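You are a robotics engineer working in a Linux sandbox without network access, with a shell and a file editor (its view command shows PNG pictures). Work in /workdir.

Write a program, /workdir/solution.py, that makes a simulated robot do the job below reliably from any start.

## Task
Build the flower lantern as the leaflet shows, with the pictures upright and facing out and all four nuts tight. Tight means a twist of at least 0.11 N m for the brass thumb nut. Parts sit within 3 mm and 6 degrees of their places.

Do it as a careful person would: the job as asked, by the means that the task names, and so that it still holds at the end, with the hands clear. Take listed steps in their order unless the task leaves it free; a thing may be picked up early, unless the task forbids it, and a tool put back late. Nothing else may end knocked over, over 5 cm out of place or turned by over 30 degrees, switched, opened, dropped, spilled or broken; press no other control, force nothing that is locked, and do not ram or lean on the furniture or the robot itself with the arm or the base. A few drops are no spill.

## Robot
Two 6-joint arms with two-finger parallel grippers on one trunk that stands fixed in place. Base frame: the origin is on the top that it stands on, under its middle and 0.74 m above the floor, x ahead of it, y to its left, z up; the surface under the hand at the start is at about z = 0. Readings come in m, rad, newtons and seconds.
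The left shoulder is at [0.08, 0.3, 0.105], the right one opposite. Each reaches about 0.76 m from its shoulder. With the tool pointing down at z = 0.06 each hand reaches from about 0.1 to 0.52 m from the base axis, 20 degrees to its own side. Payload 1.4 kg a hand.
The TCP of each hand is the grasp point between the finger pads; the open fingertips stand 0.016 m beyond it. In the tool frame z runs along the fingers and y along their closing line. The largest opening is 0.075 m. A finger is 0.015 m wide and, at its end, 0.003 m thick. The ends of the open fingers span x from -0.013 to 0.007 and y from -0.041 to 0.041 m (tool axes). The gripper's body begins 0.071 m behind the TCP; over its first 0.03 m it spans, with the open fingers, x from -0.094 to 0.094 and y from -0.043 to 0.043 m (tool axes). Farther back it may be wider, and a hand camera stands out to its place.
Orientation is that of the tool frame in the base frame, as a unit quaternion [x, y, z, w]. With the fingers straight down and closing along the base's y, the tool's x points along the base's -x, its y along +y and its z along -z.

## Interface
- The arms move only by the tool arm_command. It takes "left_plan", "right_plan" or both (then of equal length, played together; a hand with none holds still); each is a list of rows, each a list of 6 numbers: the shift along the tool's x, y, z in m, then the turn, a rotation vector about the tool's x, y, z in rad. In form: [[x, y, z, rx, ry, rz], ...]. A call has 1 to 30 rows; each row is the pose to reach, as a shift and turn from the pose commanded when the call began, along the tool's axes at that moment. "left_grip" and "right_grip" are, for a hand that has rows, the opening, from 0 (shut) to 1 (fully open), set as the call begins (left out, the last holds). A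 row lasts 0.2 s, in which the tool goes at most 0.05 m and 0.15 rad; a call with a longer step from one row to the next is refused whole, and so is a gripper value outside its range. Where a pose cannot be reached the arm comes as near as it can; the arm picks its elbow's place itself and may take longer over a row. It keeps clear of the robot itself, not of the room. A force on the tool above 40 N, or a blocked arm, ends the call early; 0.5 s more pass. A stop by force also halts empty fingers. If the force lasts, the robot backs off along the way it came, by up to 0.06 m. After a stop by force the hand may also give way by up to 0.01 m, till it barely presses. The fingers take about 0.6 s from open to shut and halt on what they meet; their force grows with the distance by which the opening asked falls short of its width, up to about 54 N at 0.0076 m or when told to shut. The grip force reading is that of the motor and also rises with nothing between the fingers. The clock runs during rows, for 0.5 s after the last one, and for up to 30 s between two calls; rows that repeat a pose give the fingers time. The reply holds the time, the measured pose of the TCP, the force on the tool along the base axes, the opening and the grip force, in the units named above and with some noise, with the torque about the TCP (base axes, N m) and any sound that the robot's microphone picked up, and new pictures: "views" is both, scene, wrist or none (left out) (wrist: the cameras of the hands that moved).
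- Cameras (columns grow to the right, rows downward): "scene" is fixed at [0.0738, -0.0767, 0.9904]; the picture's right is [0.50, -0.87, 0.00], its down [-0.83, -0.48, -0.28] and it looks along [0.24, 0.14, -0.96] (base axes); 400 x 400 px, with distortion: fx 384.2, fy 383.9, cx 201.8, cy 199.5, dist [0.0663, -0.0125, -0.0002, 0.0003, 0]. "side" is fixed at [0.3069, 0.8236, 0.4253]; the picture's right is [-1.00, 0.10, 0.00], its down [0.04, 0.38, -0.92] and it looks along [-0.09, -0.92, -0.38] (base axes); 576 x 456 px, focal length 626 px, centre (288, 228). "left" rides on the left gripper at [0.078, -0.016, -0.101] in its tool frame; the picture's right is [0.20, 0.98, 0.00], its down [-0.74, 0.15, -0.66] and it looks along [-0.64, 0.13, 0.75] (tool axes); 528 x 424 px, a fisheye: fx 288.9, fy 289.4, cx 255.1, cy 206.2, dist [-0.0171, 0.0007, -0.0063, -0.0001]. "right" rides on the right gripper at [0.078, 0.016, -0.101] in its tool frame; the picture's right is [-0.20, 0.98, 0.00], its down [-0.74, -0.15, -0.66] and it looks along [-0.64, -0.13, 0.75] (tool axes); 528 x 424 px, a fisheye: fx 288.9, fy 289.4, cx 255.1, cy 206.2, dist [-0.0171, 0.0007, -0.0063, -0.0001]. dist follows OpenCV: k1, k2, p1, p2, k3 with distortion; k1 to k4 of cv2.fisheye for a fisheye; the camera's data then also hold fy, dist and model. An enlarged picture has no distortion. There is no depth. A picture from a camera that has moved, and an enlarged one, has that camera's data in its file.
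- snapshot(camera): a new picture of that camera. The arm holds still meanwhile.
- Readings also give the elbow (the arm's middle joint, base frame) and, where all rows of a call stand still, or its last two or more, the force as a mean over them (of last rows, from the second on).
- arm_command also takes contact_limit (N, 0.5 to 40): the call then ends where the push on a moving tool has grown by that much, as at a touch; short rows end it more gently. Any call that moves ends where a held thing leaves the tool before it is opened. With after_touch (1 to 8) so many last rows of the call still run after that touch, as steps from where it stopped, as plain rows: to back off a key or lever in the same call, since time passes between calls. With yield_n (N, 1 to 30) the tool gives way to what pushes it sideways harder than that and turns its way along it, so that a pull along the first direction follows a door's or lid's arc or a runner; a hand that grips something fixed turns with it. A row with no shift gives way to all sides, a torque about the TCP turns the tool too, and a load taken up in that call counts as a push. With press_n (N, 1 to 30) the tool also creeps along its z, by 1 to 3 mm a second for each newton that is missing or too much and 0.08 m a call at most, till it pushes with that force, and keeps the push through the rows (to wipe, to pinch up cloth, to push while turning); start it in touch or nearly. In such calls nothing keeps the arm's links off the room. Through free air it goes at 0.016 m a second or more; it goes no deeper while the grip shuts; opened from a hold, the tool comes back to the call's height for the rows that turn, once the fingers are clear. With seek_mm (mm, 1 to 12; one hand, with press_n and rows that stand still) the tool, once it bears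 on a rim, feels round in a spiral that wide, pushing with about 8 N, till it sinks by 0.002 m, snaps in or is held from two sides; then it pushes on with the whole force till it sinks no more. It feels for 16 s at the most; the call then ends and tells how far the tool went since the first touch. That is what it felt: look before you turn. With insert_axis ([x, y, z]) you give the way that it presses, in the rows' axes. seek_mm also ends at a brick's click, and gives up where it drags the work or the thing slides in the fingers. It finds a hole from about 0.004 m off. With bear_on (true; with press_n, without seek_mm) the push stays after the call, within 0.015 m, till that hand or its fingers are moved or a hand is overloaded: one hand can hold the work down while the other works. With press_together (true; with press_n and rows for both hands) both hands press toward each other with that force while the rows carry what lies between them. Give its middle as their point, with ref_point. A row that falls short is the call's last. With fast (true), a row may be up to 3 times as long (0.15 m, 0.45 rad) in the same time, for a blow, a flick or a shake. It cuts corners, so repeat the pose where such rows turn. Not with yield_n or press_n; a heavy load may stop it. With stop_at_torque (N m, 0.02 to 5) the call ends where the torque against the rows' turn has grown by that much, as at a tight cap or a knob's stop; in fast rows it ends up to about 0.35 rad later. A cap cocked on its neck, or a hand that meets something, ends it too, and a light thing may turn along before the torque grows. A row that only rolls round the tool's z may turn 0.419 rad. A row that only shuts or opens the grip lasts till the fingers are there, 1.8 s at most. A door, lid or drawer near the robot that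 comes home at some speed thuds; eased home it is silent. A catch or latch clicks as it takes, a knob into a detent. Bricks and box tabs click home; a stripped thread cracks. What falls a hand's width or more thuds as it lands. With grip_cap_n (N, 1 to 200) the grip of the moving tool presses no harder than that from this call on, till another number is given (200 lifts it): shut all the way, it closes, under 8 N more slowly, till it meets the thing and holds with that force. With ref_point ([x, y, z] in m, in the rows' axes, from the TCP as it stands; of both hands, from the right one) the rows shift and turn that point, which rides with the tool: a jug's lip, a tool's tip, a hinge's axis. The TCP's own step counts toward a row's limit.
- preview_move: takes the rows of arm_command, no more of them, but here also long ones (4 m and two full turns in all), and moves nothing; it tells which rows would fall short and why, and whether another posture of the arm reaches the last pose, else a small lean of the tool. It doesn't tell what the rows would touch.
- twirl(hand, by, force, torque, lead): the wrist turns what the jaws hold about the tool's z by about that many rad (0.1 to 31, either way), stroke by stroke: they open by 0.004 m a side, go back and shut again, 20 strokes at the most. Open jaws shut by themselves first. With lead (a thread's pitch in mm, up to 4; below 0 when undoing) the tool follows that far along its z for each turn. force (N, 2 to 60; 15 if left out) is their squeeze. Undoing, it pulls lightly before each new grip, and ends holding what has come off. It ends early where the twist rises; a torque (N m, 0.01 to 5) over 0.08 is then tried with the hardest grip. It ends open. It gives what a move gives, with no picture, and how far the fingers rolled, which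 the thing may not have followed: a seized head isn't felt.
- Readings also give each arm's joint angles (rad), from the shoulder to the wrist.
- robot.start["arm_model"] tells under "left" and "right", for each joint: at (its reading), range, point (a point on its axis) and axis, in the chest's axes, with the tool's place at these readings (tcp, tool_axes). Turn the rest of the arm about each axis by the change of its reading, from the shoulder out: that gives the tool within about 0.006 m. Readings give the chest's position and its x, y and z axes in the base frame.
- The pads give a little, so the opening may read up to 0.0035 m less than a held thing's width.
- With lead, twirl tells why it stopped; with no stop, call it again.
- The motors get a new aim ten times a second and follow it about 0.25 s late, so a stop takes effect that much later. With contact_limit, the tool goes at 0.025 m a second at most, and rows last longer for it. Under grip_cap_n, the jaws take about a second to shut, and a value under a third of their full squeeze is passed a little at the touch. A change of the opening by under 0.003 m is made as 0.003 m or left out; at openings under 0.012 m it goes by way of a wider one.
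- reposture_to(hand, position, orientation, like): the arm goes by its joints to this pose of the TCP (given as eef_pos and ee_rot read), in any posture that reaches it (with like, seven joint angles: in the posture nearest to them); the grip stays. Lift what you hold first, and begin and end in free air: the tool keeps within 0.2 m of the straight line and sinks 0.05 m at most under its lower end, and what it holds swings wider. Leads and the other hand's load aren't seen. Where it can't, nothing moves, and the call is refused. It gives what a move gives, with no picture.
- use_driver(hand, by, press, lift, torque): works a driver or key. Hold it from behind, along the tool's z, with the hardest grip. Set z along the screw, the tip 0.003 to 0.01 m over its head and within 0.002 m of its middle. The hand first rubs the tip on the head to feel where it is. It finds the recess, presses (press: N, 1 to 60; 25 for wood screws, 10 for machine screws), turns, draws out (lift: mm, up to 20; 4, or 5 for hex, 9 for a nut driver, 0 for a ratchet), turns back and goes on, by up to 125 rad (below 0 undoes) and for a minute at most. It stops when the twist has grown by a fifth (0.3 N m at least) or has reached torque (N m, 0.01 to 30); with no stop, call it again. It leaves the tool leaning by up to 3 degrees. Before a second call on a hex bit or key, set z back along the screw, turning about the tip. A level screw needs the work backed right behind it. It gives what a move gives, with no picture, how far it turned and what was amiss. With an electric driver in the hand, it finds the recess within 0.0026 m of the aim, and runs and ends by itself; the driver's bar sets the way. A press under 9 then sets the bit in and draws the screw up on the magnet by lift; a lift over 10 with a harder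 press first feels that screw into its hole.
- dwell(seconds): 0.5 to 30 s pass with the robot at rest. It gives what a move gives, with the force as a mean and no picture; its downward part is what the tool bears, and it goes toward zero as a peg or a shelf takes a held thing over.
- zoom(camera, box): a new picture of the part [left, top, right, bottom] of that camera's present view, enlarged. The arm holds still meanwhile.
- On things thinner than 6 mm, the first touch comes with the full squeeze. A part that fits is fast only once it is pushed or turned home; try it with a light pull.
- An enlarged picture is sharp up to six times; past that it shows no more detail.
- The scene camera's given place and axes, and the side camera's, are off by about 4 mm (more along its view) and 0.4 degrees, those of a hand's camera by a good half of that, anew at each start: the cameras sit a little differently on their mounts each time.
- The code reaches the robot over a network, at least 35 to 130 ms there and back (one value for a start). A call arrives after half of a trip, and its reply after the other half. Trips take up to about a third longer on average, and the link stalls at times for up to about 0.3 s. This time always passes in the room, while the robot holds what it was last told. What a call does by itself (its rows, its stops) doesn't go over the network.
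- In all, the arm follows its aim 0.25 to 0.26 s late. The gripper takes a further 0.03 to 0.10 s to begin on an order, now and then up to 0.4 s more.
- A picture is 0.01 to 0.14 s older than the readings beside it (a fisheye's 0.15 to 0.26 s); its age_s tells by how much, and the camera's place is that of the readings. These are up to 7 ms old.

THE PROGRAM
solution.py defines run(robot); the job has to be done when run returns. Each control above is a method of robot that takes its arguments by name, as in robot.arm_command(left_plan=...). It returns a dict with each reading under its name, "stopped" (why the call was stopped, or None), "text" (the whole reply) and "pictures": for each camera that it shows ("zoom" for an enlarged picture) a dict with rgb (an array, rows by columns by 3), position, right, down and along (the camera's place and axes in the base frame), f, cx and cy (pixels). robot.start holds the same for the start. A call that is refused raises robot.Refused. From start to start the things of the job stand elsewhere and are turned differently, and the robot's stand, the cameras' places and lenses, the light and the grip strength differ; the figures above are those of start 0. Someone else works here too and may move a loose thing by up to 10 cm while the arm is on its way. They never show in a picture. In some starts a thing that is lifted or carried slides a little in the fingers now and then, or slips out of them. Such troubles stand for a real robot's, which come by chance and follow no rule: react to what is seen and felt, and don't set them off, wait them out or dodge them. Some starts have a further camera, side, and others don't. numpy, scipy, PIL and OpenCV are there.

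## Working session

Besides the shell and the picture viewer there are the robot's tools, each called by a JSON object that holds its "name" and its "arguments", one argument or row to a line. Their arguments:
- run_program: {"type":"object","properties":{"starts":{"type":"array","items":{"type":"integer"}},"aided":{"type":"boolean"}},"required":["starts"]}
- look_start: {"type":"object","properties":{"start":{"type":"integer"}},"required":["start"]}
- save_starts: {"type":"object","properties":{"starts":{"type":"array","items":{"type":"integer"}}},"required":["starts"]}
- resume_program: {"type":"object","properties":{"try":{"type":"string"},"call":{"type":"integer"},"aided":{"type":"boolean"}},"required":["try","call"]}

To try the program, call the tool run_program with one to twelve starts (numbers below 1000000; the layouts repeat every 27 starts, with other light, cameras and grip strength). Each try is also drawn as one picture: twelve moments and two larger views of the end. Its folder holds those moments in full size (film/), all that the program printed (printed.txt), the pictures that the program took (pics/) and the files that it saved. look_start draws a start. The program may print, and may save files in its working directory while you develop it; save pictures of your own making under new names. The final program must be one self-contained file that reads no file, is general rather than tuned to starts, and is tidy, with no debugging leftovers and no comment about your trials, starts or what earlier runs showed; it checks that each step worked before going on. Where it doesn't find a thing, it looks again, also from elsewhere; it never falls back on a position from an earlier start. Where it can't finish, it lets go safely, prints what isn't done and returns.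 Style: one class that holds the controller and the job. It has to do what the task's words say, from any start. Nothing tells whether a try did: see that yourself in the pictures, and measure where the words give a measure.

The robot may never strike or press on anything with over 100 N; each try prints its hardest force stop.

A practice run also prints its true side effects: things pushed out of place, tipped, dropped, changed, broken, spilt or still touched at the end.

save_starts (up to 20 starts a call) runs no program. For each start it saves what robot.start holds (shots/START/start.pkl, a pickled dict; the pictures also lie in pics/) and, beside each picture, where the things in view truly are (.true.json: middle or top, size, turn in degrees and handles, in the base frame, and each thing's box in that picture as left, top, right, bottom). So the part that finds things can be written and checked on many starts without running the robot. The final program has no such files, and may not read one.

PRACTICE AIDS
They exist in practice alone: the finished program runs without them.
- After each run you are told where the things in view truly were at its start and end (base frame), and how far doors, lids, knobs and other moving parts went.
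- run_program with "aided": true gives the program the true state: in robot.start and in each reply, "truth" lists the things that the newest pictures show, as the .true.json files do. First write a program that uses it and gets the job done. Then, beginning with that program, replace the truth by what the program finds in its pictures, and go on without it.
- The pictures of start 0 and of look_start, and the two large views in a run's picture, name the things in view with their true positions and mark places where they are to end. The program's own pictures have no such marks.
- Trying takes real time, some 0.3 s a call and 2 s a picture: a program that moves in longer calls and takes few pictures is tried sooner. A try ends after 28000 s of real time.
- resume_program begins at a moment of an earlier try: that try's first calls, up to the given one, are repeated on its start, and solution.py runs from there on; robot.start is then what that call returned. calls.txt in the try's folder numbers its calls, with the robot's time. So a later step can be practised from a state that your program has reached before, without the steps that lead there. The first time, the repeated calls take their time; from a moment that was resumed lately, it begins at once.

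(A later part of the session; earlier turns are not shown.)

```bash
cd /workdir/dev; cat p4_plan.py
```

```text
    # ------------------------------------------------------------------ planning

    def loose(self, kind):
        return [thing for thing in self.things if thing.kind == kind and thing.state == "loose"]

    def placed(self, kind=None):
        return [thing for thing in self.things if thing.state == "placed" and kind in (None, thing.kind)]

    def free_seats(self, kind):
        """Where the missing parts of a kind belong, in the frame of the lantern's base."""
        top = POCKET_FLOOR + POST_H
        first = dict(candle=pose(Z * RECESS_FLOOR), post=pose([SPAN / 2, SPAN / 2, POCKET_FLOOR]),
                     panel=pose([0, -SPAN / 2, PLATE]), frame=pose(Z * top),
                     nut=pose([SPAN / 2, SPAN / 2, top + FRAME_T]), roof=pose(Z * (top + FRAME_T - LIP_H)))[kind]
        return np.array([seat for seat in spin(2, np.arange(COUNTS[kind]) * np.pi / 2) @ first
                         if all(np.linalg.norm((seat - part.seat)[:3, 3]) > 0.01 for part in self.placed(kind))])

    def free_spots(self, thing):
        """Some poses for setting a thing down, each in many turns: where it is, and the roomiest places on the mat."""
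        radius = np.linalg.norm(thing.shape.corners[:, :2], axis=1).max()
        spots = place(self.mat, MAT_SPOTS[(abs(MAT_SPOTS[:, :2]) < MAT_HALF - radius - 0.015).all(1)])
        room = np.minimum(KDTree(self.obstacles([thing])[:, :2]).query(spots[:, :2])[0] - radius, 0.06)
        picks = [np.r_[thing.pose[:2, 3], self.floor(thing.pose[:3, 3])]]
        for spot in spots[np.argsort(0.05 * spots[:, 0] - room)][:np.sum(room > 0.02)]:
            if len(picks) < 20 and np.linalg.norm(spot - picks, axis=1).min() > 0.035:
                picks.append(spot)
        return np.concatenate([pose(spot) @ spin(2, np.arange(0, 360, 15) * DEG) for spot in picks])

    @staticmethod
    def above(arm, tools, height, lean=2.0):
        """Poses over some others, the fingertips straight up, the hand leaning outward as the wrist needs it."""
        tips = tools[..., :3, 3] + tools[..., :3, 2] * FINGER_END
        outward = unit((tips - FOOT * [1, arm.side, 1]) * [1, 1, 0])
        leans = Rotation.from_rotvec(np.cross(outward, Z).reshape(-1, 3) * lean * height).as_matrix()
        raised = tools.copy()
        raised[..., :3, :3] = leans.reshape(*tips.shape, 3) @ tools[..., :3, :3]
        raised[..., :3, 3] = tips + Z * height - raised[..., :3, 2] * FINGER_END
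        return raised

    def reachable(self, arm, tools):
        """The first of some poses that an arm reaches with ease, or else the one that it reaches best."""
        return tools[np.argmax(np.minimum(self.slack(arm, self.aim(arm, np.array(tools))), 0.02))]

    def strain(self, arm, tools, rise=0.0, drop=0.0):
        """A cost for coming down to poses: low where the joints are well within their ranges and no step has just failed."""
        q = self.aim(arm, np.array([tools, self.above(arm, pose(Z * drop) @ tools, rise)]))
        slack = self.slack(arm, q).min(0)
        cost = 0.06 / (abs(slack) + 0.02) + 0.25 * abs(q[0, ..., 5]) + 0.4 * (not arm.anchors)
        cost = cost + sum(np.exp(-((q[0] - failed) ** 2).sum(-1) / 0.15) for failed in arm.shunned)
        return np.where(slack > 0.025, cost, np.inf)

    def crowding(self, arm, tool, top, cloud, width):
        """A cost for how near an open hand comes to things between two poses."""
        room = self.hand_clearance(arm, np.r_[[tool], line(tool, top, 0.012)], cloud, width)
        return max(0.0, 0.006 / room - 0.75) if room > 0.002 else np.inf

    def plan(self, thing, starts, ends, drop, grasps, costs, start_costs=0.0, end_costs=0.0):
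        """The best way to bring a thing from one of some like poses to one of some others; or None."""
        how, options = HANDLING[thing.kind], []
        for arm in self.arms.values():
            take = self.strain(arm, starts @ grasps[:, None], how.rise) + start_costs
            give = self.strain(arm, ends @ grasps[:, None], drop=drop) + end_costs
            total = costs[:, None, None] + take[:, :, None] + give[:, None]
            options += [(total[g, s, e], arm.name, g, s, e) for g, s, e in np.argwhere(np.isfinite(total))]
        cloud, blockers, best = self.obstacles([thing]), self.blockers(thing), None
        middle = place(thing.pose, thing.shape.corners).mean(0, keepdims=True)

        @functools.lru_cache(maxsize=None)
        def crowding(name, g, index, giving):
            arm, tool = self.arms[name], (ends if giving else starts)[index] @ grasps[g]
            if giving:
                return self.crowding(arm, tool, pose(Z * drop) @ tool, cloud, how.width + ROOM)
            top = self.above(arm, tool, how.rise)
            return self.crowding(arm, tool, top, cloud, how.gape) + 3 * self.hidden((top @ arm.mount)[:3, 3], middle, blockers)[0]

        for cost, name, g, s, e in sorted(options):
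            if best and cost >= best.cost:
                break
            for index, giving in ((s, False), (e, True)):
                cost += crowding(name, g, index, giving) if np.isfinite(cost) else 0
            if cost < (best.cost if best else np.inf):
                best = Record(cost=cost, thing=thing, arm=self.arms[name], grasp=grasps[g], start=starts[s], end=ends[e])
        return best

    def seatings(self, kind):
        """All poses in which a part of a kind fits into a free seat."""
        return (self.base.pose @ self.free_seats(kind)[:, None] @ HANDLING[kind].turns).reshape(-1, 4, 4)

    def plan_seating(self, thing):
        """The best way to bring a thing that stands upright to a seat; or None."""
        how, ends = HANDLING[thing.kind], self.seatings(thing.kind)
        starts = thing.pose @ how.turns
        plan = self.plan(thing, starts, ends, how.drop, how.grasps, how.costs)
        if thing.kind == "nut" and (not plan or plan.cost > 3.5):
            askew = [pose(Z * (NUT_MIDDLE + MM), X * angle * DEG) @ pose(-Z * NUT_MIDDLE) for angle in (0, 7, -7, 14, -14)]
            plan = self.plan(thing, np.concatenate([starts @ tilt for tilt in askew]), ends, how.drop, how.grasps, how.costs,
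                             np.repeat([0, 0.7, 0.7, 1.6, 1.6], len(starts)))
        return plan

    def plan_relay(self, thing):
        """The best way to move a thing that stands upright to a place from which it can be brought to a seat; or None."""
        how, spots, ends = HANDLING[thing.kind], self.free_spots(thing)[24:], self.seatings(thing.kind)
        next_time = np.min([self.strain(arm, spots @ how.grasps[:, None], how.rise)
                            + self.strain(arm, ends @ how.grasps[:, None], drop=how.drop).min(1, keepdims=True)
                            for arm in self.arms.values()], axis=(0, 1))
        return self.plan(thing, thing.pose @ how.turns, spots, 0.03, how.grasps, how.costs, end_costs=next_time)

    def plan_seating_held(self, arm):
        """The best seat for the part that a hand holds, as it now lies in the fingers; or None."""
        how, cloud, ends = HANDLING[arm.held.kind], self.obstacles(), self.seatings(arm.held.kind)
        tools = ends @ inverse(arm.in_hand)
        costs = self.strain(arm, tools, drop=how.drop - 0.004)
        for i in np.flatnonzero(np.isfinite(costs)):
            costs[i] += self.crowding(arm, tools[i], pose(Z * how.drop) @ tools[i], cloud, how.width + ROOM)
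        return Record(cost=costs.min(), thing=arm.held, arm=arm, end=ends[costs.argmin()]) if np.isfinite(costs.min()) else None

    def plan_tipping(self, thing):
        """The best way to tip a thing a quarter turn toward upright, or else to lay it where that can be done; or None.

        The hand leans one way as it takes the thing and the other way as it lets go.
        """
        def grasps(tilt, leans):
            return inverse(resting(kind, tilt)) @ np.array([
                grasp((way.along + 0.0025 * (lean < -20), 0), heading * DEG, lean * DEG, way.tips) for heading, lean in leans])

        kind, cloud = thing.kind, self.obstacles([thing])
        how, way, lying = HANDLING[kind], TIPPING[kind], resting(kind, np.pi / 2)
        tipping, plain = [(0, -32), (180, 47)], list(itertools.product((0, 180), range(-20, 35, 10)))
        tilt = np.pi if tilt_of(thing.pose) > 135 * DEG else np.pi / 2
        either_end = np.array([np.eye(4), pose(Z * POST_H, X * np.pi)])
        starts = thing.pose @ (how.turns if tilt == np.pi else either_end[:2 if kind == "post" else 1])
        spots = self.free_spots(thing)
        next_time = np.full(len(spots), np.inf)
        for arm, held in itertools.product(self.arms.values(), grasps(np.pi / 2, tipping)):
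            costs, hand = self.strain(arm, spots @ lying @ held, how.rise), gripper_shape(arm.side, round(how.gape / MM) + 10)
            for i in np.flatnonzero(costs < np.minimum(next_time, 2.5)):
                at = spots[i:i + 1] @ lying
                if self.clearance([(hand, at @ held), (thing.shape, at)], cloud, floor=False) > 0.012:
                    next_time[i] = costs[i]
        tipped = pose(Z * 0.002 * (kind != "post")) @ spots @ resting(kind, tilt - way.angle)
        return (self.plan(thing, starts, tipped, 0.03, grasps(tilt, tipping), np.zeros(2), end_costs=np.minimum(next_time, 5) * (tilt == np.pi))
                or self.plan(thing, starts, spots @ resting(kind, tilt), 0.03, grasps(tilt, plain), np.zeros(len(plain)), end_costs=next_time))

    def plan_scoop(self, panel, at):
        """The best way to hook a finger under an edge of a fallen panel at some pose; or None.

        The fingers may slant against it, since it turns to lie flat between them as they shut and rise.
        """
        how, cloud, options, best = HANDLING["panel"], self.obstacles([panel]), [], None
        upward = np.sign((at @ EDGE_SPOTS)[:, 2, 1])
        for slant, (depth, under) in itertools.product(np.arange(0, 61, 12) * DEG, ((0.012, 0.005), (0.009, 0.004), (0.006, 0.003))):
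            reach, gape = pose(Z * (depth - FINGER_END)), depth * np.tan(slant) + PANEL_T / np.cos(slant) + 2 * under
            scoops = EDGE_SPOTS @ np.array([pose(-Y * up * PANEL_T / 2, X * up * slant) @ pose(Y * up * (gape / 2 - under))
                                            for up in upward]) @ reach
            for arm in self.arms.values():
                tools = at @ scoops
                costs = np.maximum(self.strain(arm, tools, PANEL_H), self.strain(arm, tools @ pose(-Z * 0.03)))
                costs += slant ** 2 + 0.015 / depth + 0.5 * EDGE_SPOTS[:, 2, 2]
                costs += min(self.strain(arm, panel.home @ how.grasps, how.rise).min(), 5)
                options += [Record(cost=costs[i], thing=panel, arm=arm, scoop=scoops[i], gape=gape, grasp=EDGE_SPOTS[i] @ reach)
                            for i in np.flatnonzero(np.isfinite(costs))]
        for plan in sorted(options, key=lambda plan: plan.cost):
            if best and plan.cost >= best.cost:
                break
            tool = at @ plan.scoop
            plan.cost += self.crowding(plan.arm, tool, tool @ pose(-Z * 0.03), cloud, plan.gape)
            if plan.cost < (best.cost if best else np.inf):
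                best = plan
        return best

    def plan_slide(self, panel):
        """The shortest way to draw a panel that lies flat to where it juts over the mat's edge and can be scooped up; or None."""
        start, cloud = pose(place(panel.pose, Z * PANEL_H / 2)), self.obstacles([panel])
        side = max(panel.pose[:3, 0], panel.pose[:3, 2], key=lambda axis: abs(axis[0]))
        squared = wrap(yaw_of(self.mat) - np.arctan2(side[1], side[0]), np.pi / 2)
        spots = place(self.mat, MAT_EDGES[::3, :3] - 0.022 * MAT_EDGES[::3, 6:9])
        grasps = np.array([grasp((0, 0), heading * DEG, lean * DEG, -0.005) for heading in range(0, 360, 30) for lean in (5, 20)])
        room = min(self.clearance([(panel.shape, panel.pose[None])], cloud, floor=False), 0.006) - 0.002
        for spot, yaw in itertools.product(sorted(spots, key=lambda spot: np.linalg.norm(spot - start[:3, 3])), (squared, 0)):
            way = line(start, pose([*spot[:2], start[2, 3]], Z * yaw))
            poses = way @ inverse(start) @ panel.pose
            if self.clearance([(panel.shape, poses)], cloud, floor=False) > room and self.plan_scoop(panel, poses[-1]):
                options = [(self.strain(arm, np.r_[[start], way][:, None] @ grasps, 0.03).max(0), arm) for arm in self.arms.values()]
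                for cost, g, arm in sorted(((costs[g], g, arm) for costs, arm in options for g in range(len(grasps))), key=lambda option: option[0]):
                    tools = np.array([start, way[-1]]) @ grasps[g]
                    if np.isfinite(cost) and self.hand_clearance(arm, pose(Z * 0.012) @ line(*tools), cloud, SLIDE_GAPE) > 0.008:
                        return Record(thing=panel, arm=arm, tools=tools, end=poses[-1])
        return None

    def plan_regrip(self, arm):
        """Where to stand a held panel on an edge, and how to grip it next: at its top, or on the way there; or None."""
        cloud, spots, how = self.obstacles(), place(self.mat, TABLE_SPOTS[::5]), HANDLING["panel"]
        footing = max(FOOTINGS, key=lambda footing: 0.2 * footing.frame[2, 2] - (arm.in_hand @ footing.frame)[2, 2])
        frame = footing.frame @ spin(2, np.pi * (arm.in_hand[1, 1] < 0))
        if footing is FOOTINGS[0]:
            grasps = frame @ np.array([grasp((0, 0), 0, lean * DEG, PANEL_H - 0.023) for lean in range(-30, 55, 10)])
            later = np.minimum(self.strain(arm, self.seatings("panel") @ grasps[:, None], drop=how.drop).min(1),
                               self.strain(arm, arm.held.home @ spin(2, [0, np.pi]) @ grasps[:, None], drop=0.03).min(1) + 3)
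        else:
            sides = [side for side in (1, -1) if side * frame[2, 0] > -0.5] + [0]
            grasps = frame @ np.array([grasp((side * (footing.width / 2 - 0.02), 0), 0, -side * 45 * DEG, footing.height - 0.024) for side in sides])
            later = 3 * (np.array(sides) == 0)
        spots[:, 2] = self.floor(spots)
        even = np.ptp([self.floor(spots + corner) for corner in prism(square(PANEL_H), 0, 0)], axis=0) == 0
        spots = spots[even & (spots[:, 0] > 0) & (KDTree(cloud[:, :2]).query(spots[:, :2])[0] > PANEL_H / 2 + ROOM)]
        ends = np.concatenate([pose(spot) @ spin(2, np.arange(0, 360, 15) * DEG) for spot in spots]) @ inverse(frame)
        before, after, best = ends @ inverse(arm.in_hand), ends @ grasps[:, None], None
        costs = self.strain(arm, before, drop=0.03) + self.strain(arm, after, drop=0.03) + later[:, None] + (self.floor(ends[:, :3, 3]) == 0)
        for g, e in sorted(np.argwhere(np.isfinite(costs)), key=lambda index: costs[tuple(index)]):
            if best and costs[g, e] >= best.cost:
                break
            cost = costs[g, e] + 3 * self.crowding(arm, before[e], after[g, e], cloud, 2 * CAGE_GAPE)
            if cost < (best.cost if best else np.inf):
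                best = Record(cost=cost, end=ends[e], grasp=grasps[g])
        return best

    @staticmethod
    def overreach(points):
        """How far some points lie beyond the range in which an arm turns the lantern's nuts with ease."""
        feet = np.array([FOOT[:2] * [1, side] for side in HANDS.values()])
        return np.maximum(np.linalg.norm(points[..., None, :2] - feet, axis=-1).min(-1) - EASY_REACH, 0)

    def roomy_spot(self, part, turning):
        """Where to draw the lantern: away from a part and toward an arm, by a free way, with room to turn it if asked.

        Nuts count for less than the other things, since they give way.
        """
        def room(skip):
            cloud = KDTree(place(inverse(self.base.pose), self.obstacles([self.base, *self.placed(), *skip]))[:, :2])
            on_way = cloud.query(np.linspace(0, shifts[:, :2], 5), p=np.inf)[0] - BASE / 2
            at_end = cloud.query(shifts[:, :2])[0] - BASE / np.sqrt(2) if turning else on_way[-1]
            return np.minimum(at_end, on_way.min(0) + max(ROOM - on_way[0, 0], 0))

        shifts = np.array(list(itertools.product(*[np.arange(-14, 15) * 0.005] * 2, [0])))
        centres = place(level(self.base.pose), shifts)
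        on_mat = (MAT_HALF - BASE / 2 - abs(place(inverse(self.mat), centres)[:, :2])).min(1)
        others = np.array([thing.pose[:3, 3] for thing in self.loose("nut") * turning + [part]])
        apart = np.minimum(np.linalg.norm(centres[:, None] - others, axis=2), 0.15).min(1)
        return centres[np.argmax(5 * np.minimum(np.minimum(room(self.loose("nut")), on_mat), ROOM) + np.minimum(room([]), 0.008)
                                 + 0.3 * apart - 0.2 * self.overreach(centres) - 0.04 * np.linalg.norm(shifts, axis=1))]

    def plan_steering(self, part):
        """How best to move the lantern, by a part of it, so that it suits the next part; or None.

        For a panel it is also turned, till its empty sides can be reached.
        """
        middle, turning = self.base.pose[:3, 3], part.kind == "panel"
        centre = self.roomy_spot(part, turning)
        if not turning and np.linalg.norm(centre - middle) < 0.012:
            return None
        half = 20 * turning
        bases = pose(centre) @ spin(2, np.arange(-half, half + 1) * 10 * DEG) @ pose(-middle) @ self.base.pose
        costs = 0.02 * abs(np.arange(-half, half + 1))
        if turning:
            how = HANDLING["panel"]
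            tools = bases[:, None, None] @ self.free_seats("panel")[:, None] @ how.grasps
            seating = np.min([(self.strain(arm, tools, drop=how.drop) + self.strain(arm, part.pose @ how.grasps, how.rise)
                               + how.costs).min(2) for arm in self.arms.values()], axis=0)
            costs = costs + np.minimum(seating, seating.min() + 4).sum(1)
        best = None
        for handle, arm in itertools.product(self.placed("frame") or self.placed("panel") or self.placed("post"), self.arms.values()):
            how, cloud = HANDLING[handle.kind], self.obstacles([handle])
            grasps = (how.turns[:, None] @ how.grasps).reshape(-1, 4, 4)
            strain = self.strain(arm, bases[:, None] @ handle.on_base @ grasps, how.rise)
            strain[half] = np.maximum(strain[half], self.strain(arm, handle.pose @ grasps, how.rise))
            worst = np.r_[np.maximum.accumulate(strain[half::-1])[:0:-1], np.maximum.accumulate(strain[half:])]
            total = costs[:, None] + 0.4 * (worst + np.tile(how.costs, len(how.turns))) + 1.5 * (not arm.anchors)
            for g in np.argsort(total.min(0)):
                end, tool = np.argmin(total[:, g]), handle.pose @ grasps[g]
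                if total[end, g] >= (best.cost if best else np.inf):
                    break
                cost = total[end, g] + self.crowding(arm, tool, self.above(arm, tool, how.rise), cloud, how.gape)
                if cost < (best.cost if best else np.inf):
                    best = Record(cost=cost, thing=handle, arm=arm, grasp=grasps[g], start=handle.pose,
                                  bases=bases[np.linspace(half, end, abs(end - half) + 1).round().astype(int)])
        return best

    def plan_stroke(self, arm, axis):
        """The clockwise turn of the tool round a nut on its rod that runs it down the fastest; or None.

        Its rows are spaced so that no joint moves fast enough to take the fingers off the nut's axis.
        """
        radial, best = axis - FOOT * [1, arm.side, 1], None
        headings = np.arctan2(radial[1], radial[0]) + np.arange(120, -121, -2.5) * DEG
        for lean in range(0, 34, 3):
            tools = pose(axis) @ spin(2, headings) @ grasp((0, 0), 0, lean * DEG, 0.0045)
            q = self.aim(arm, tools)
            lengths = (abs(np.gradient(q, axis=0)) / STROKE_STEPS).max(1)
            runs, count = ndimage.label((self.slack(arm, q) > 0.035) & (lengths < 0.3))
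            for inside in (np.flatnonzero(runs == run + 1) for run in range(count)):
                angle, reached = headings[inside[0]] - headings[inside[-1]], np.cumsum(lengths[inside])
                pace = angle / (reached[-1] + 6)
                if angle > 60 * DEG and (not best or pace > best.pace):
                    rows = np.searchsorted(reached, np.linspace(reached[0], reached[-1], int(reached[-1]) + 2))
                    best = Record(arm=arm, pace=pace, angle=angle, tools=tools[inside[rows]])
        return best
```

```bash
cd /workdir/dev; sed -n 1,260p p5_job.py
```

```text
    # ------------------------------------------------------------------ keeping track of things

    def fit_near(self, arm, thing, views, at, doubt):
        """Fits a thing within some doubt of a pose, and the doubt of the camera's place."""
        return self.fit(thing, views, at, doubt + carried(self.eye_cov(arm), (at - self.eye(arm))[:3, 3]))

    def refit(self, arm, part, views, at, doubt):
        """Locates a part of the lantern anew, within some doubt of a pose. Returns whether it was seen there."""
        fit = self.fit_near(arm, part, views, at, doubt)
        if fit.share >= SEEN:
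            part.pose, part.on_base = fit.pose, inverse(self.base.pose) @ fit.pose
        return fit.share >= SEEN

    @staticmethod
    def likeliest(fits):
        """Of fits that allow for more and more, the first that is good; a later one has to be clearly better."""
        best = next(fits)
        while best.share < SURE and (fit := next(fits, None)):
            if fit.share > max(best.share + 0.15, SEEN) and fit.count > 30:
                best = fit
        return best

    def refit_lantern(self, arm, views, shift):
        """Locates the lantern anew by its base and, once that is on, its frame. Returns the share of edges that were met."""
        share = 0.0
        for part in self.placed("frame") + [self.base]:
            on_base = inverse(self.base.pose) @ part.pose
            standing = pose([*self.base.pose[:2, 3], MAT_TOP], Z * yaw_of(self.base.pose)) @ on_base
            fit = self.likeliest(self.fit_near(arm, part, views, standing, flat(doubt, doubt / 0.06))
                                 for doubt in ([0.4 * MM] if share >= SEEN else [shift, shift + 0.004, shift + 0.01]))
            if fit.share >= SEEN:
                self.put(self.base, fit.pose @ inverse(on_base))
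            share = max(share, fit.share)
        return share

    def view_lantern(self, arm, *subjects, shift=0.001):
        """Looks at the lantern and at some points, and locates it. Returns the pictures."""
        views = self.look(arm, *subjects or [place(self.base.pose, prism(square(BASE), 0, ROD_TOP))])
        if self.refit_lantern(arm, views, shift) < GLIMPSED:
            raise Trouble("the lantern is not where it was", self.base)
        return views

    def holds(self, arm):
        return arm.held is not None and arm.opening > HANDLING[arm.held.kind].width * 0.8 - MM

    def check_hold(self, arm):
        if not self.holds(arm):
            raise Trouble(f"the {arm.held.kind} is not in the fingers")

    def held_pose(self, arm):
        return self.tool(arm) @ arm.in_hand

    def fit_held(self, arm, views, shifts, angles, sunk=0.0):
        """Fits the held thing, with doubts in millimetres and degrees in the plane of the pads and out of it."""
        tool = self.tool(arm)
        at = pose(sunk * unit(tool[:3, 1] * tool[2, 1] - Z)) @ self.eye(arm) @ arm.in_eye
        doubt = spread(np.take(shifts, [0, 1, 0]) * MM, np.take(angles, [1, 0, 1]) * DEG, tool)
        return self.fit(arm.held, views, at, carried(doubt, at[:3, 3] - place(tool, Z * 0.005)))

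    def refit_held(self, arm, views):
        """Measures how the held thing lies in the fingers, where it may have slid."""
        self.check_hold(arm)
        stayed = self.fit_held(arm, views, (0.3, 0.08), (0.3, 0.05))
        depth = place(self.held_pose(arm), arm.held.shape.corners)[:, 2].max() - place(self.tool(arm), Z * FINGER_END)[2]
        slides = np.arange(-0.004, depth, 0.004) if stayed.share < 0.8 else [0.0]
        slid = max((self.fit_held(arm, views, (2.5, 0.08), (3, 0.05), sunk) for sunk in slides), key=lambda fit: fit.share)
        turned = (self.fit_held(arm, views, (3, 0.08), (angle, 0.05)) for angle in (6, 10))
        best = self.likeliest(itertools.chain([slid if slid.share > stayed.share + 0.06 and slid.count > 30 else stayed], turned))
        if best.share < GLIMPSED and best.count > 30:
            raise Trouble(f"the {arm.held.kind} is not seen in the fingers")
        arm.in_hand = inverse(self.tool(arm)) @ best.pose
        if best is not stayed:
            arm.in_eye = inverse(self.eye(arm)) @ best.pose

    # ------------------------------------------------------------------ taking and letting go

    def park(self, arm):
        """Takes a hand out of the way of the other one and of the scene camera."""
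        if abs(arm.q - PARKED).max() > 0.1:
            self.travel(arm, self.tool(arm, PARKED))

    def call_up(self, arm):
        """Makes an arm the one that works."""
        self.park(next(other for other in self.arms.values() if other is not arm))
        self.working = arm
        if arm.anchors < ANCHORS:
            self.calibrate(arm)

    def take(self, plan):
        """Comes down on a thing, located once more from close by, and grips it."""
        arm, thing, how = plan.arm, plan.thing, HANDLING[plan.thing.kind]
        self.call_up(arm)
        in_stand, before = thing.kind == "panel" and thing.state == "loose", thing.pose
        top = self.above(arm, plan.start @ plan.grasp, how.rise)
        lookouts = [pose(-back * in_stand * before[:3, 1]) @ top for back in (0.04, 0.03, 0.02, 0.01, 0.0)]
        self.travel(arm, self.reachable(arm, lookouts), how.gape)
        if thing.state == "placed":
            self.view_lantern(arm)
        elif not self.relocate(thing, self.look(arm, place(before, thing.shape.corners)), self.guesses(thing.kind, before),
                               carried(self.eye_cov(arm), (before - self.eye(arm))[:3, 3])):
            raise Trouble(f"the {thing.kind} is not where it was", thing)
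        start = min(thing.pose @ how.turns @ inverse(before) @ plan.start, key=lambda at: np.linalg.norm(gap(at, plan.start)[3:]))
        if np.linalg.norm(gap(start, plan.start)[3:]) > 12 * DEG:
            raise Trouble(f"the {thing.kind} lies otherwise than it seemed")
        target = start @ plan.grasp
        if not (self.settle(arm, self.above(arm, target, how.rise), np.array([2, 2, 4]) * MM)
                and self.glide(arm, target, stride=0.01, hold=0)):
            raise Trouble(f"the {arm.name} hand does not get to the {thing.kind}")
        self.settle(arm, target, np.array([0.8, 0.8, 1.2]) * MM, tries=5)
        if np.linalg.norm((self.tool(arm) - target)[:3, 3]) > 0.005:
            raise Trouble(f"the {arm.name} hand is held up on its way down to the {thing.kind}")
        arm.held, arm.in_hand = thing, inverse(plan.grasp)
        thing.home, thing.tries, thing.shape = start, 0, SHAPES[thing.kind]
        if in_stand:
            self.holder("stand", start)
        self.grip(arm, 0, how.force, rows=4)
        self.check_hold(arm)
        views = self.look(arm, place(start, thing.shape.corners))
        arm.in_eye = inverse(self.eye(arm)) @ self.tool(arm) @ centred(inverse(self.tool(arm)) @ start, plan.grasp)
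        fit = self.fit_held(arm, views, (0.4, 0.8), (0.25, 0.6))
        if fit.share >= SEEN:
            arm.in_eye = inverse(self.eye(arm)) @ fit.pose
        arm.in_hand = inverse(self.tool(arm)) @ self.eye(arm) @ arm.in_eye

    def withdraw(self, arm, height):
        """Raises the fingertips straight up."""
        tops = [self.above(arm, self.tool(arm), height, lean) for lean in (2, 3, 1, 4, 0, 6, -2)]
        self.glide(arm, self.reachable(arm, tops))

    def lift(self, arm):
        """Lifts what a hand has taken clear of where it stood."""
        arm.held.state = "held"
        self.withdraw(arm, 0.025)
        self.check_hold(arm)

    def release(self, arm, rise=True):
        """Opens the fingers and rises from what they held."""
        how, arm.held = HANDLING[arm.held.kind], None
        self.grip(arm, how.width + ROOM)
        if rise:
            self.withdraw(arm, how.rise)

    def guesses(self, kind, at):
        """The shapes and poses that a loose thing may have if it seems to be at some pose, each with its doubt."""
        if kind == "panel":
            return [(SHAPES[rack], at, flat(0.005, 4 * DEG)) for rack in RACKS]
        if kind == "base":
            poses = [(at, flat(0.006, 5 * DEG))]
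        elif kind == "frame":
            poses = [(at, spread([0.004, 0.004, 0.003], np.array([2.5, 2.5, 4]) * DEG))]
        elif kind == "roof":
            poses = [(at, flat(0.004, 4 * DEG))] + [(at @ spin(2, yaw * DEG), spread([0.004, 0.004, 0.002], np.array([6, 6, 10]) * DEG))
                                                    for yaw in (0, 30, -30)]
        elif kind == "post" and tilt_of(at) < 30 * DEG:
            poses = [(at @ spin(2, yaw * DEG), flat(0.003, 10 * DEG)) for yaw in (0, 30, -30)]
        elif kind == "post":
            doubts = flat(0.005, 6 * DEG), spread([0.005, 0.005, 0.004], 6 * DEG)
            poses = [(at, carried(doubt, -at[:3, 2] * POST_H / 2)) for doubt in doubts]
        else:
            middle = place(at, Z * TIPPING[kind].middle)
            floor = pose([*middle[:2], self.floor(middle)])
            poses = [(floor @ resting(kind, tilt), flat(0.004, 0.1 * DEG)) for tilt in ((0, np.pi) if kind == "nut" else (0,))]
            poses += [(floor @ spin(2, yaw * DEG) @ resting(kind, np.pi / 2), flat(0.004, 15 * DEG)) for yaw in range(0, 360, 45)]
        return [(SHAPES[kind], at, doubt) for at, doubt in poses]

    def flame_met(self, views, at):
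        """How well pictures bear out the orange of the flame of a candle at some pose, from -1 to 1."""
        flame, wax = place(at, FLAME), [(at, SHAPES["candle"].solids[0], 0.0)]
        return sum(np.mean((2 * self.paint(view, view.rgb[..., 0] > 2 * view.rgb[..., 2], flame) - 1)
                           * ~self.hidden(view.pose[:3, 3], flame, wax)) / len(views) for view in views)

    def relocate(self, thing, views, guesses, blur=0.0):
        """Takes the best fit from some guesses for a thing's pose. Returns whether it was seen."""
        fits = [(self.fit(thing, views, at, doubt + blur), thing.shape) for thing.shape, at, doubt in guesses]
        best, thing.shape = max(fits, key=lambda entry: entry[0].share + (
            0.2 * self.flame_met(views, entry[0].pose) if thing.kind == "candle" else 0))
        self.put(thing, best.pose)
        return best.share >= SEEN and best.count > 30

    def bring_down(self, arm, end, slotted=False):
        """Carries the held thing over a pose and lowers it there, if need be onto its peg or into its slot."""
        self.travel(arm, pose(Z * 0.03) @ end @ inverse(arm.in_hand))
        self.refit_held(arm, self.look(arm, place(self.held_pose(arm), arm.held.shape.corners)))
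        for shift in (0, 1, -1, 2, -2) * slotted:
            shifted = end @ pose(Y * shift * 0.7 * MM)
            if self.enter(arm, np.array([pose(Z * (STAND_H + 0.003)), pose(Z * 0.005)]) @ shifted, [0 * Z], (0.5, 0.4, 1.5)) < 0.003:
                break
        self.lower(arm, end, 0, stride=0.008)
        self.settle(arm, end @ inverse(arm.in_hand), np.array([3, 3, 1]) * MM, tries=3)

    def set_down(self, arm, end):
        """Sets the held thing down at a pose and lets go."""
        thing = arm.held
        self.bring_down(arm, end, thing.kind in ("post", "panel"))
        thing.pose, thing.state, thing.seat = self.held_pose(arm), "loose", None
        self.release(arm)

    def set_aside(self, plan):
        """Takes a loose thing and sets it down as planned, where it falls onto its nearest side or end."""
        thing = plan.thing
        self.take(plan)
        self.lift(plan.arm)
        self.set_down(plan.arm, plan.end)
        if thing.kind in TIPPING:
            middle = place(thing.pose, Z * TIPPING[thing.kind].middle)
            floor = pose([*middle[:2], self.floor(middle)], Z * np.arctan2(-thing.pose[0, 1], thing.pose[1, 1]))
            thing.pose = floor @ resting(thing.kind, np.round(tilt_of(thing.pose) / (np.pi / 2)) * np.pi / 2)

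    def steer(self, plan):
        """Slides the lantern over the mat, holding it by one of its parts."""
        arm, handle = plan.arm, plan.thing
        self.take(plan)
        self.drag(arm, pose(Z * 0.0015) @ plan.bases @ handle.on_base @ inverse(arm.in_hand))
        self.put(self.base, level(self.held_pose(arm) @ inverse(handle.on_base)))
        self.release(arm)
        self.view_lantern(arm, shift=0.003)

    # ------------------------------------------------------------------ a panel that has fallen

    def pinch(self, arm, panel, held):
        """Shuts the fingers on a panel at about some grasp, lifts it and measures how it lies in them."""
        arm.held, arm.in_hand, panel.state = panel, inverse(held), "held"
        self.grip(arm, 0, HANDLING["panel"].force, rows=4)
        self.check_hold(arm)
        self.lift(arm)
        views = self.look(arm, place(self.held_pose(arm), panel.shape.corners))
        arm.in_eye = inverse(self.eye(arm)) @ self.held_pose(arm)
        fit = self.likeliest(self.fit_held(arm, views, (doubt, 0.8), (doubt, 1.2)) for doubt in (2, 4, 7))
        arm.in_eye, arm.in_hand = inverse(self.eye(arm)) @ fit.pose, inverse(self.tool(arm)) @ fit.pose

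    def scoop(self, plan):
        """Slips a finger under a fallen panel, located once more from close by, and picks it up."""
        arm, panel = plan.arm, plan.thing
        self.call_up(arm)
        self.travel(arm, panel.pose @ plan.scoop @ pose(-Z * 0.03), plan.gape)
        fit = self.fit_near(arm, panel, self.look(arm, place(panel.pose, panel.shape.corners)), panel.pose, spread(MM, DEG))
        if fit.share < GLIMPSED:
            raise Trouble("the fallen panel is not where it was", panel)
        target = fit.pose @ plan.scoop
        self.settle(arm, target @ pose(-Z * 0.022), np.array([2, 0.6, 2]) * MM, axes=target)
        self.glide(arm, target, stride=0.004)
        self.settle(arm, target, np.array([2, 1.5, 1.5]) * MM, axes=target, tries=3)
        self.grip(arm, 0, SCOOP_FORCE, rows=1)
        self.glide(arm, self.above(arm, self.tool(arm), PANEL_H - 0.025), stride=0.002)
        panel.tries = 0
        self.pinch(arm, panel, plan.grasp)

    def slide(self, plan):
        """Presses both fingertips on a panel that lies flat and draws it along; it is then looked for anew."""
        arm, panel = plan.arm, plan.thing
        self.call_up(arm)
        self.travel(arm, self.above(arm, plan.tools[0], 0.03), SLIDE_GAPE)
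        self.glide(arm, *plan.tools, stride=0.008)
        panel.pose, panel.state = plan.end, "lost"
        self.withdraw(arm, 0.03)

    def turn_upright(self, arm):
        """Works the fingers round a held panel to the middle of its top; it stands on the mat between them while they slide."""
        panel = arm.held
```

```bash
cd /workdir/dev; sed -n 260,449p p5_job.py; cat p7_top.py
```

```text
        panel = arm.held
        for _ in range(7):
            across, _, up = place(inverse(arm.in_hand), Z * FINGER_END)
            if abs(across) < 0.018 and PANEL_H / 2 < up < PANEL_H - 0.013 and arm.in_hand[2, 2] < -0.5:
                return
            plan = self.plan_regrip(arm)
            if not plan:
                break
            self.bring_down(arm, plan.end)
            self.grip(arm, CAGE_GAPE)
            self.glide(arm, plan.end @ plan.grasp, stride=0.006)
            self.settle(arm, plan.end @ plan.grasp, np.array([2, 2, 2]) * MM, tries=3)
            self.pinch(arm, panel, plan.grasp)
        raise Trouble("the panel cannot be turned upright")

    # ------------------------------------------------------------------ fitting parts into the lantern

    def sight(self, arm, seat):
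        """Measures the held part and its seat in the same pictures. Returns the seat's pose."""
        part = arm.held
        corners = place(self.held_pose(arm), part.shape.corners)
        views = self.view_lantern(arm, np.r_[corners, corners - Z * 0.025])
        self.refit_held(arm, views)
        goal = self.base.pose @ seat
        if part.kind == "panel":
            posts = sorted(self.placed("post"), key=lambda post: np.linalg.norm(post.pose[:3, 3] - goal[:3, 3]))[:2]
            ends = []
            for post in posts:
                self.refit(arm, post, views, self.base.pose @ post.seat, flat(0.4 * MM, DEG))
                inward = max((X, Y, -X, -Y), key=lambda axis: (post.pose[:3, :3] @ axis) @ (goal - post.pose)[:3, 3])
                ends.append(place(post.pose, inward * (CORE + POST) / 4 + Z * POST_H))
            along = (ends[1] - ends[0]) * np.sign((ends[1] - ends[0]) @ goal[:3, 0])
            goal = pose([*np.mean(ends, 0)[:2], goal[2, 3]], Z * np.arctan2(along[1], along[0]))
        return goal

    def lower(self, arm, goal, height, **options):
        """Moves the held part to a height over a goal."""
        self.glide(arm, pose(Z * height) @ goal @ inverse(arm.in_hand), **options)

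    def enter(self, arm, way, points, within):
        """Lines some points of the held part up at the first pose of a way, and follows it. Returns how far they lag."""
        way, points = way @ inverse(arm.in_hand), place(arm.in_hand, points)
        if not self.settle(arm, way[0], np.array(within) * MM, points, way[0] @ arm.in_hand):
            return np.inf
        self.glide(arm, *way[1:], stride=0.003, lead=0.8)
        return (place(self.tool(arm), points) - place(way[-1], points))[:, 2].max()

    def pass_gate(self, arm, goal, gate):
        """Lowers the held part into a mouth that lies at some height over its goal. Returns whether it went in."""
        kind, how = arm.held.kind, HANDLING[arm.held.kind]
        if kind != "panel":
            points = prism(square(SPAN), 0, 0)[::2] if kind == "frame" else [0 * Z]
            way, within = np.array([pose(Z * (gate + 0.0025)), pose(Z * (gate - 0.0055))]) @ goal, 0.5 * how.play / MM
            return self.enter(arm, way, points, (within, within, 1.5)) < 0.003 + 0.1 * how.rest
        side = np.sign(arm.in_hand[0, 0])
        corner = X * side * PANEL / 2

        def tilted(*stops):
            return np.array([goal @ pose(corner + X * side * out * MM + Z * (gate - depth * MM), Y * side * tilt * DEG)
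                             @ pose(-corner) for tilt, out, depth in stops])

        return (self.enter(arm, tilted((6, -1.5, -2.5), (6, -1.5, 5.5)), [corner], (1, 0.25, 1.5)) < 0.003 and
                self.enter(arm, tilted((6, -0.5, 5.5), (6, 2, 6), (2, 2, 7), (0, 1, 8)), [-corner], (2, 0.3, 1.5)) < 0.003)

    def sink(self, arm, goal, *heights):
        """Lets the held part down by stages to some heights over its goal. Returns whether it followed."""
        for height in heights:
            self.lower(arm, goal, height, stride=0.008)
            if self.stopped or (self.held_pose(arm) - goal)[2, 3] > max(height, 0) + 0.004:
                return False
        return True

    def insert(self, arm, seat):
        """Carries the held part over its seat and down into it, looking before each mouth and at the end."""
        part, how, misses, pushes = arm.held, HANDLING[arm.held.kind], 0, 0

        def over(goal, height, aside=0.0):
            return pose(Z * height) @ goal @ inverse(arm.in_hand) @ pose(Y * arm.side * aside)

        heights = how.drop + np.linspace(how.spare, -0.004, 6)
        self.travel(arm, self.reachable(arm, [over(self.base.pose @ seat, height, how.aside) for height in heights]))
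        for _ in range(16):
            goal = self.sight(arm, seat)
            off = place(self.held_pose(arm), part.shape.corners) - place(goal, part.shape.corners)
            height, astray = off[:, 2].max(), np.linalg.norm(off[:, :2].mean(0))
            hidden_and_down = part.kind == "panel" and pushes > 1 and height < 0.022  # it may have slid unseen
            if (height < how.rest + 0.002 or hidden_and_down) and astray < 0.003:
                return
            gates = [gate for gate in how.gates if gate < height + 0.0025]
            if astray > 0.005:
                clear = how.gates[0] + 0.007
                self.glide(arm, pose(Z * max(clear - off[:, 2].min(), 0)) @ self.tool(arm),
                           over(goal, clear + MM, how.aside), over(goal, clear), stride=0.005)
            elif not gates:
                pushes += 1
                self.lower(arm, goal, how.rest - 0.004)
            else:
                dither = unit((goal - self.eye(arm))[:3, 3] * [1, 1, 0]) * how.play * (0, 0, 1, -1, 2, -2)[misses % 6]
                if not (self.pass_gate(arm, pose(dither) @ goal, gates[0]) and (gates[0] < 0.01 or self.sink(
                        arm, goal, *[gates[0] - 0.018] * (gates[0] > 0.03), gates[1] + 0.005 if gates[1:] else -0.001))):
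                    misses, up = misses + 1, gates[0] + 0.008 - (self.held_pose(arm) - goal)[2, 3]
                    self.glide(arm, pose(Z * max(up, 0.004)) @ self.tool(arm), stride=0.005)
        raise Trouble(f"the {part.kind} does not go into its place")

    def install(self, plan):
        """Takes a part unless it is held, puts it in its seat, lets go and checks that it is there."""
        arm, part, how = plan.arm, plan.thing, HANDLING[plan.thing.kind]
        seat = inverse(self.base.pose) @ plan.end
        if not arm.held:
            self.take(plan)
            self.lift(arm)
        self.call_up(arm)
        part.seat, part.tries = seat, part.tries + 1
        self.insert(arm, seat)
        part.state, part.on_base = "placed", pose(Z * how.rest) @ seat
        self.put(self.base, self.base.pose)
        self.release(arm, rise=part.kind != "nut")
        views = self.view_lantern(arm, place(part.pose, part.shape.corners))
        if not self.refit(arm, part, views, part.pose, spread(0.7 * MM, DEG)):
            raise Trouble(f"the {part.kind} is not seen in its place", part)

    # ------------------------------------------------------------------ the nuts

    def swing(self, arm, tools, width):
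        """Sets the fingers and then swings the tool briskly through some poses. Returns the twist left in the wrist."""
        q = self.aim(arm, tools)
        q += arm.bias + STICTION * np.tanh(np.diff(np.r_[[arm.q], q], axis=0) / 0.01)
        corners = np.r_[[self.joints(arm, arm.command)], q]
        self.follow(arm, corners, stride=0.14, hold=0, width=width, fast=True, grip_cap_n=200)
        return abs(self.joints(arm, arm.command) - arm.q)[5] * STIFFNESS[5]

    def tighten(self, arm, tool, press):
        """Turns a seated nut with the hardest grip, pressing the lantern onto the mat. Returns the twist at each step."""
        self.grip(arm, 0, rows=3)
        inward = unit((self.base.pose - tool)[:3, 3] * [1, 1, 0])
        start, axis, twists = self.tool(arm), pose(place(tool, [-0.001, 0, 0.011])), [0.0]
        for angle in np.arange(0, 50, 5) * DEG:
            q = self.aim(arm, axis @ spin(2, -angle) @ inverse(axis) @ start)
            slope = np.array([gap(self.forward(arm, q), self.forward(arm, q + step)) for step in 1e-5 * np.eye(6)]) / 1e-5
            if not self.follow(arm, [q + slope[:, :3] @ (press * (0.1 * inward - Z)) / STIFFNESS], hold=0):
                break
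            twists.append(-arm.side * (q - arm.q)[5] * STIFFNESS[5])
            if twists[-1] > TWIST_ENOUGH or (max(twists) > TWIST_FIRM and twists[-1] < max(twists) - 0.01):
                break
        self.follow(arm, [arm.q])
        self.grip(arm, 2 * NUT + ROOM)
        return np.array(twists)

    def run_down(self, arm, stroke, height):
        """Turns a nut with a light grip for up to three strokes. Returns how high it should be then, and whether it went freely."""
        rows, pitch = stroke.tools, THREAD_PITCH * stroke.angle / (2 * np.pi)
        for _ in range(np.clip(round(max(height, 0.5 * MM) / pitch), 1, 3)):
            rows = pose(-Z * min(pitch, height)) @ rows
            twist = self.swing(arm, rows[1:], 2 * NUT - 0.0037)
            if self.stopped or arm.opening < arm.width + 0.7 * MM or twist > TWIST_SEATED and height < pitch + 1.5 * MM:
                self.grip(arm, 2 * NUT + ROOM)
                return height, False
            self.swing(arm, rows[-2::-1], 2 * NUT + ROOM)
            height = max(height - pitch, 0.0)
        return height, True

    def screw(self, arm, nut):
        """Runs a nut down its rod, stroke by stroke, and tightens it once it resists or sinks no further."""
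        before, free, slips, presses = np.inf, True, 0, list(PRESSES)
        for _ in range(30):
            views = self.view_lantern(arm, place(nut.pose, nut.shape.corners), shift=0.002)
            rod = self.base.pose @ nut.seat
            guess = pose(Z * np.clip((nut.pose - rod)[2, 3], 0, NUT_START)) @ rod
            if not self.refit(arm, nut, views, guess, spread([0.4 * MM, 0.4 * MM, MM], 0.1 * DEG)):
                raise Trouble("a nut is not seen on its rod", nut)
            height = max((nut.pose - rod)[2, 3], 0.0)
            stroke = self.plan_stroke(arm, np.r_[nut.pose[:2, 3], rod[2, 3] + height])
            if not stroke or not presses or slips > 3:
                break
            rows = stroke.tools
            self.glide(arm, *rows[:np.argmin([np.linalg.norm(gap(self.tool(arm), row)) for row in rows]) + 1][::-1], width=2 * NUT + ROOM)
            if height < 1.5 * MM and (not free or height > before - 0.15 * MM):
                self.settle(arm, rows[1], np.array([0.7, 0.7, 1.5]) * MM, tries=4)
                twists = self.tighten(arm, rows[1], presses.pop(0))
                nut.firm_steps += np.sum(twists > TWIST_FIRM)
                nut.tight = twists.max() > TWIST_ENOUGH or nut.firm_steps >= FIRM_STEPS
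                if nut.tight:
                    return self.withdraw(arm, 0.03)
                before, free = np.inf, twists.max() < (TWIST_FIRM if height > 0.8 * MM else TWIST_SEATED)
            else:
                before, (height, free) = height, self.run_down(arm, stroke, height)
                slips += not free and height > 3 * MM
                nut.on_base = pose(Z * height) @ nut.seat
                self.put(self.base, self.base.pose)
        raise Trouble("a nut does not become tight")

    # ------------------------------------------------------------------ the job

    def fasten(self, nut):
        """Screws a nut tight, with the hand that is at work if that does it about as well as the other."""
        axis = (self.base.pose @ nut.seat)[:3, 3] + Z * NUT_START
        strokes = [stroke for arm in self.arms.values() if (stroke := self.plan_stroke(arm, axis))]
        if not strokes:
            raise Trouble("a nut cannot be turned where it is")
        stroke = max(strokes, key=lambda stroke: stroke.pace * (1.5 if stroke.arm is self.working else 1))
        arm, tool = stroke.arm, stroke.tools[len(stroke.tools) // 2]
        self.call_up(arm)
        if np.linalg.norm((self.tool(arm) - tool)[:3, 3]) > 0.02:
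            self.travel(arm, self.above(arm, tool, 0.02), HANDLING["nut"].gape)
        self.screw(arm, nut)

    def put_back(self, arm):
        """Sets the held thing down where it was taken from."""
        thing = arm.held
        self.call_up(arm)
        self.set_down(arm, self.reachable(arm, thing.home @ spin(2, [0, np.pi]) @ inverse(arm.in_hand)) @ arm.in_hand)
        thing.state = "lost"

    def advance(self, kind):
        """Takes the next step toward having all parts of a kind in the lantern."""
        if self.lost("base"):
            raise Trouble("the lantern's base is not found")
        for arm in self.arms.values():
            if arm.held:
                if arm.held.kind == "panel":
                    self.turn_upright(arm)
                plan = arm.held.seat is not None and arm.held.tries < 3 and self.plan_seating_held(arm)
                return self.install(plan) if plan else self.put_back(arm)
        for nut in self.placed("nut"):
            if not nut.tight:
                return self.fasten(nut)
        fallen = [thing for thing in self.things if thing.state == "fallen"]
        for part in fallen:
            plan = self.plan_scoop(part, part.pose)
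            if plan and (plan.cost < 5 or not self.loose(kind)):
                return self.scoop(plan)
            if not self.loose(kind) and (plan := self.plan_slide(part)):
                return self.slide(plan)
        for part in sorted(self.loose(kind), key=lambda thing: thing.pose[0, 3]):
            if kind in TIPPING and tilt_of(part.pose) > 30 * DEG:
                plan = self.plan_tipping(part)
                if plan:
                    return self.set_aside(plan)
                continue
            plan = self.plan_seating(part)
            awkward = not plan or plan.cost > (AWKWARD.get(kind, 9) if self.placed("panel") else 9)
            if not self.steered and (awkward or kind == "nut" and self.overreach(self.base.pose[:3, 3]) > 0.025):
                steering = self.plan_steering(part)
                if steering:
                    self.steered = True
                    return self.steer(steering)
            if plan:
                self.steered = False
                return self.install(plan)
        for part in self.loose(kind) * (kind != "panel"):
            if tilt_of(part.pose) < 30 * DEG and (plan := self.plan_relay(part)):
                return self.set_aside(plan)
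        raise Trouble(f"no {kind} can be brought to its place", *(fallen + self.loose(kind))[-1:])

    def undone(self):
        """The kinds of parts that are not all in place yet, or not tight, in the leaflet's order."""
        return [kind for kind in HANDLING
                if sum(kind != "nut" or part.tight for part in self.placed(kind)) < COUNTS[kind]]

    def make_safe(self, lost):
        """After a failed step: lets go of what has not been lifted, takes the hand clear, and notes what is lost."""
        arm = self.working
        if arm and arm.held and not (arm.held.state == "held" and self.holds(arm)):
            thing = arm.held
            thing.pose = self.held_pose(arm) if thing.state == "held" else thing.pose
            (self.base if thing.state == "placed" else thing).state = "lost"
            self.release(arm, rise=False)
        elif arm and not arm.held and arm.width < 2 * NUT:
            self.grip(arm, 2 * NUT + ROOM)
        if lost:
            lost.state = "lost"
        for candle in self.placed("candle") if self.lost("base") and len(self.placed("panel")) < 3 else []:
            candle.state = "lost"
        if arm:
            arm.shunned.append(arm.goal)
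            self.rise(arm)

    def build(self):
        """Goes through the leaflet's steps; after one that fails, it goes on from what is then seen."""
        self.find_mat()
        attempts = collections.Counter()
        while self.undone():
            stage = sum(1 + part.tight for part in self.placed())
            attempts[stage] += 1
            for arm in self.arms.values():
                arm.shunned *= attempts[stage] > 1
            if attempts[stage] > ATTEMPTS:
                raise Trouble("the same step keeps failing")
            try:
                if self.lost():
                    self.survey()
                for kind in self.undone()[:1]:
                    self.advance(kind)
            except self.failures as failure:
                print("Trying again:", failure)
                self.make_safe(getattr(failure, "lost", None))

    def clear_away(self):
        """Puts back whatever is held and takes both hands away."""
        for arm in sorted(self.arms.values(), key=lambda arm: arm is not self.working):
            try:
                if arm.held:
                    self.put_back(arm)
                self.park(arm)
            except self.failures:
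                if arm.held:
                    self.release(arm, rise=False)
                self.rise(arm)

    def run(self):
        try:
            self.build()
        except self.failures as failure:
            print("Giving up:", failure)
        self.clear_away()
        print("Not done: " + ", ".join(self.undone()) if self.undone() else "The lantern is built.")


def run(robot):
    LanternBuilder(robot).run()
```

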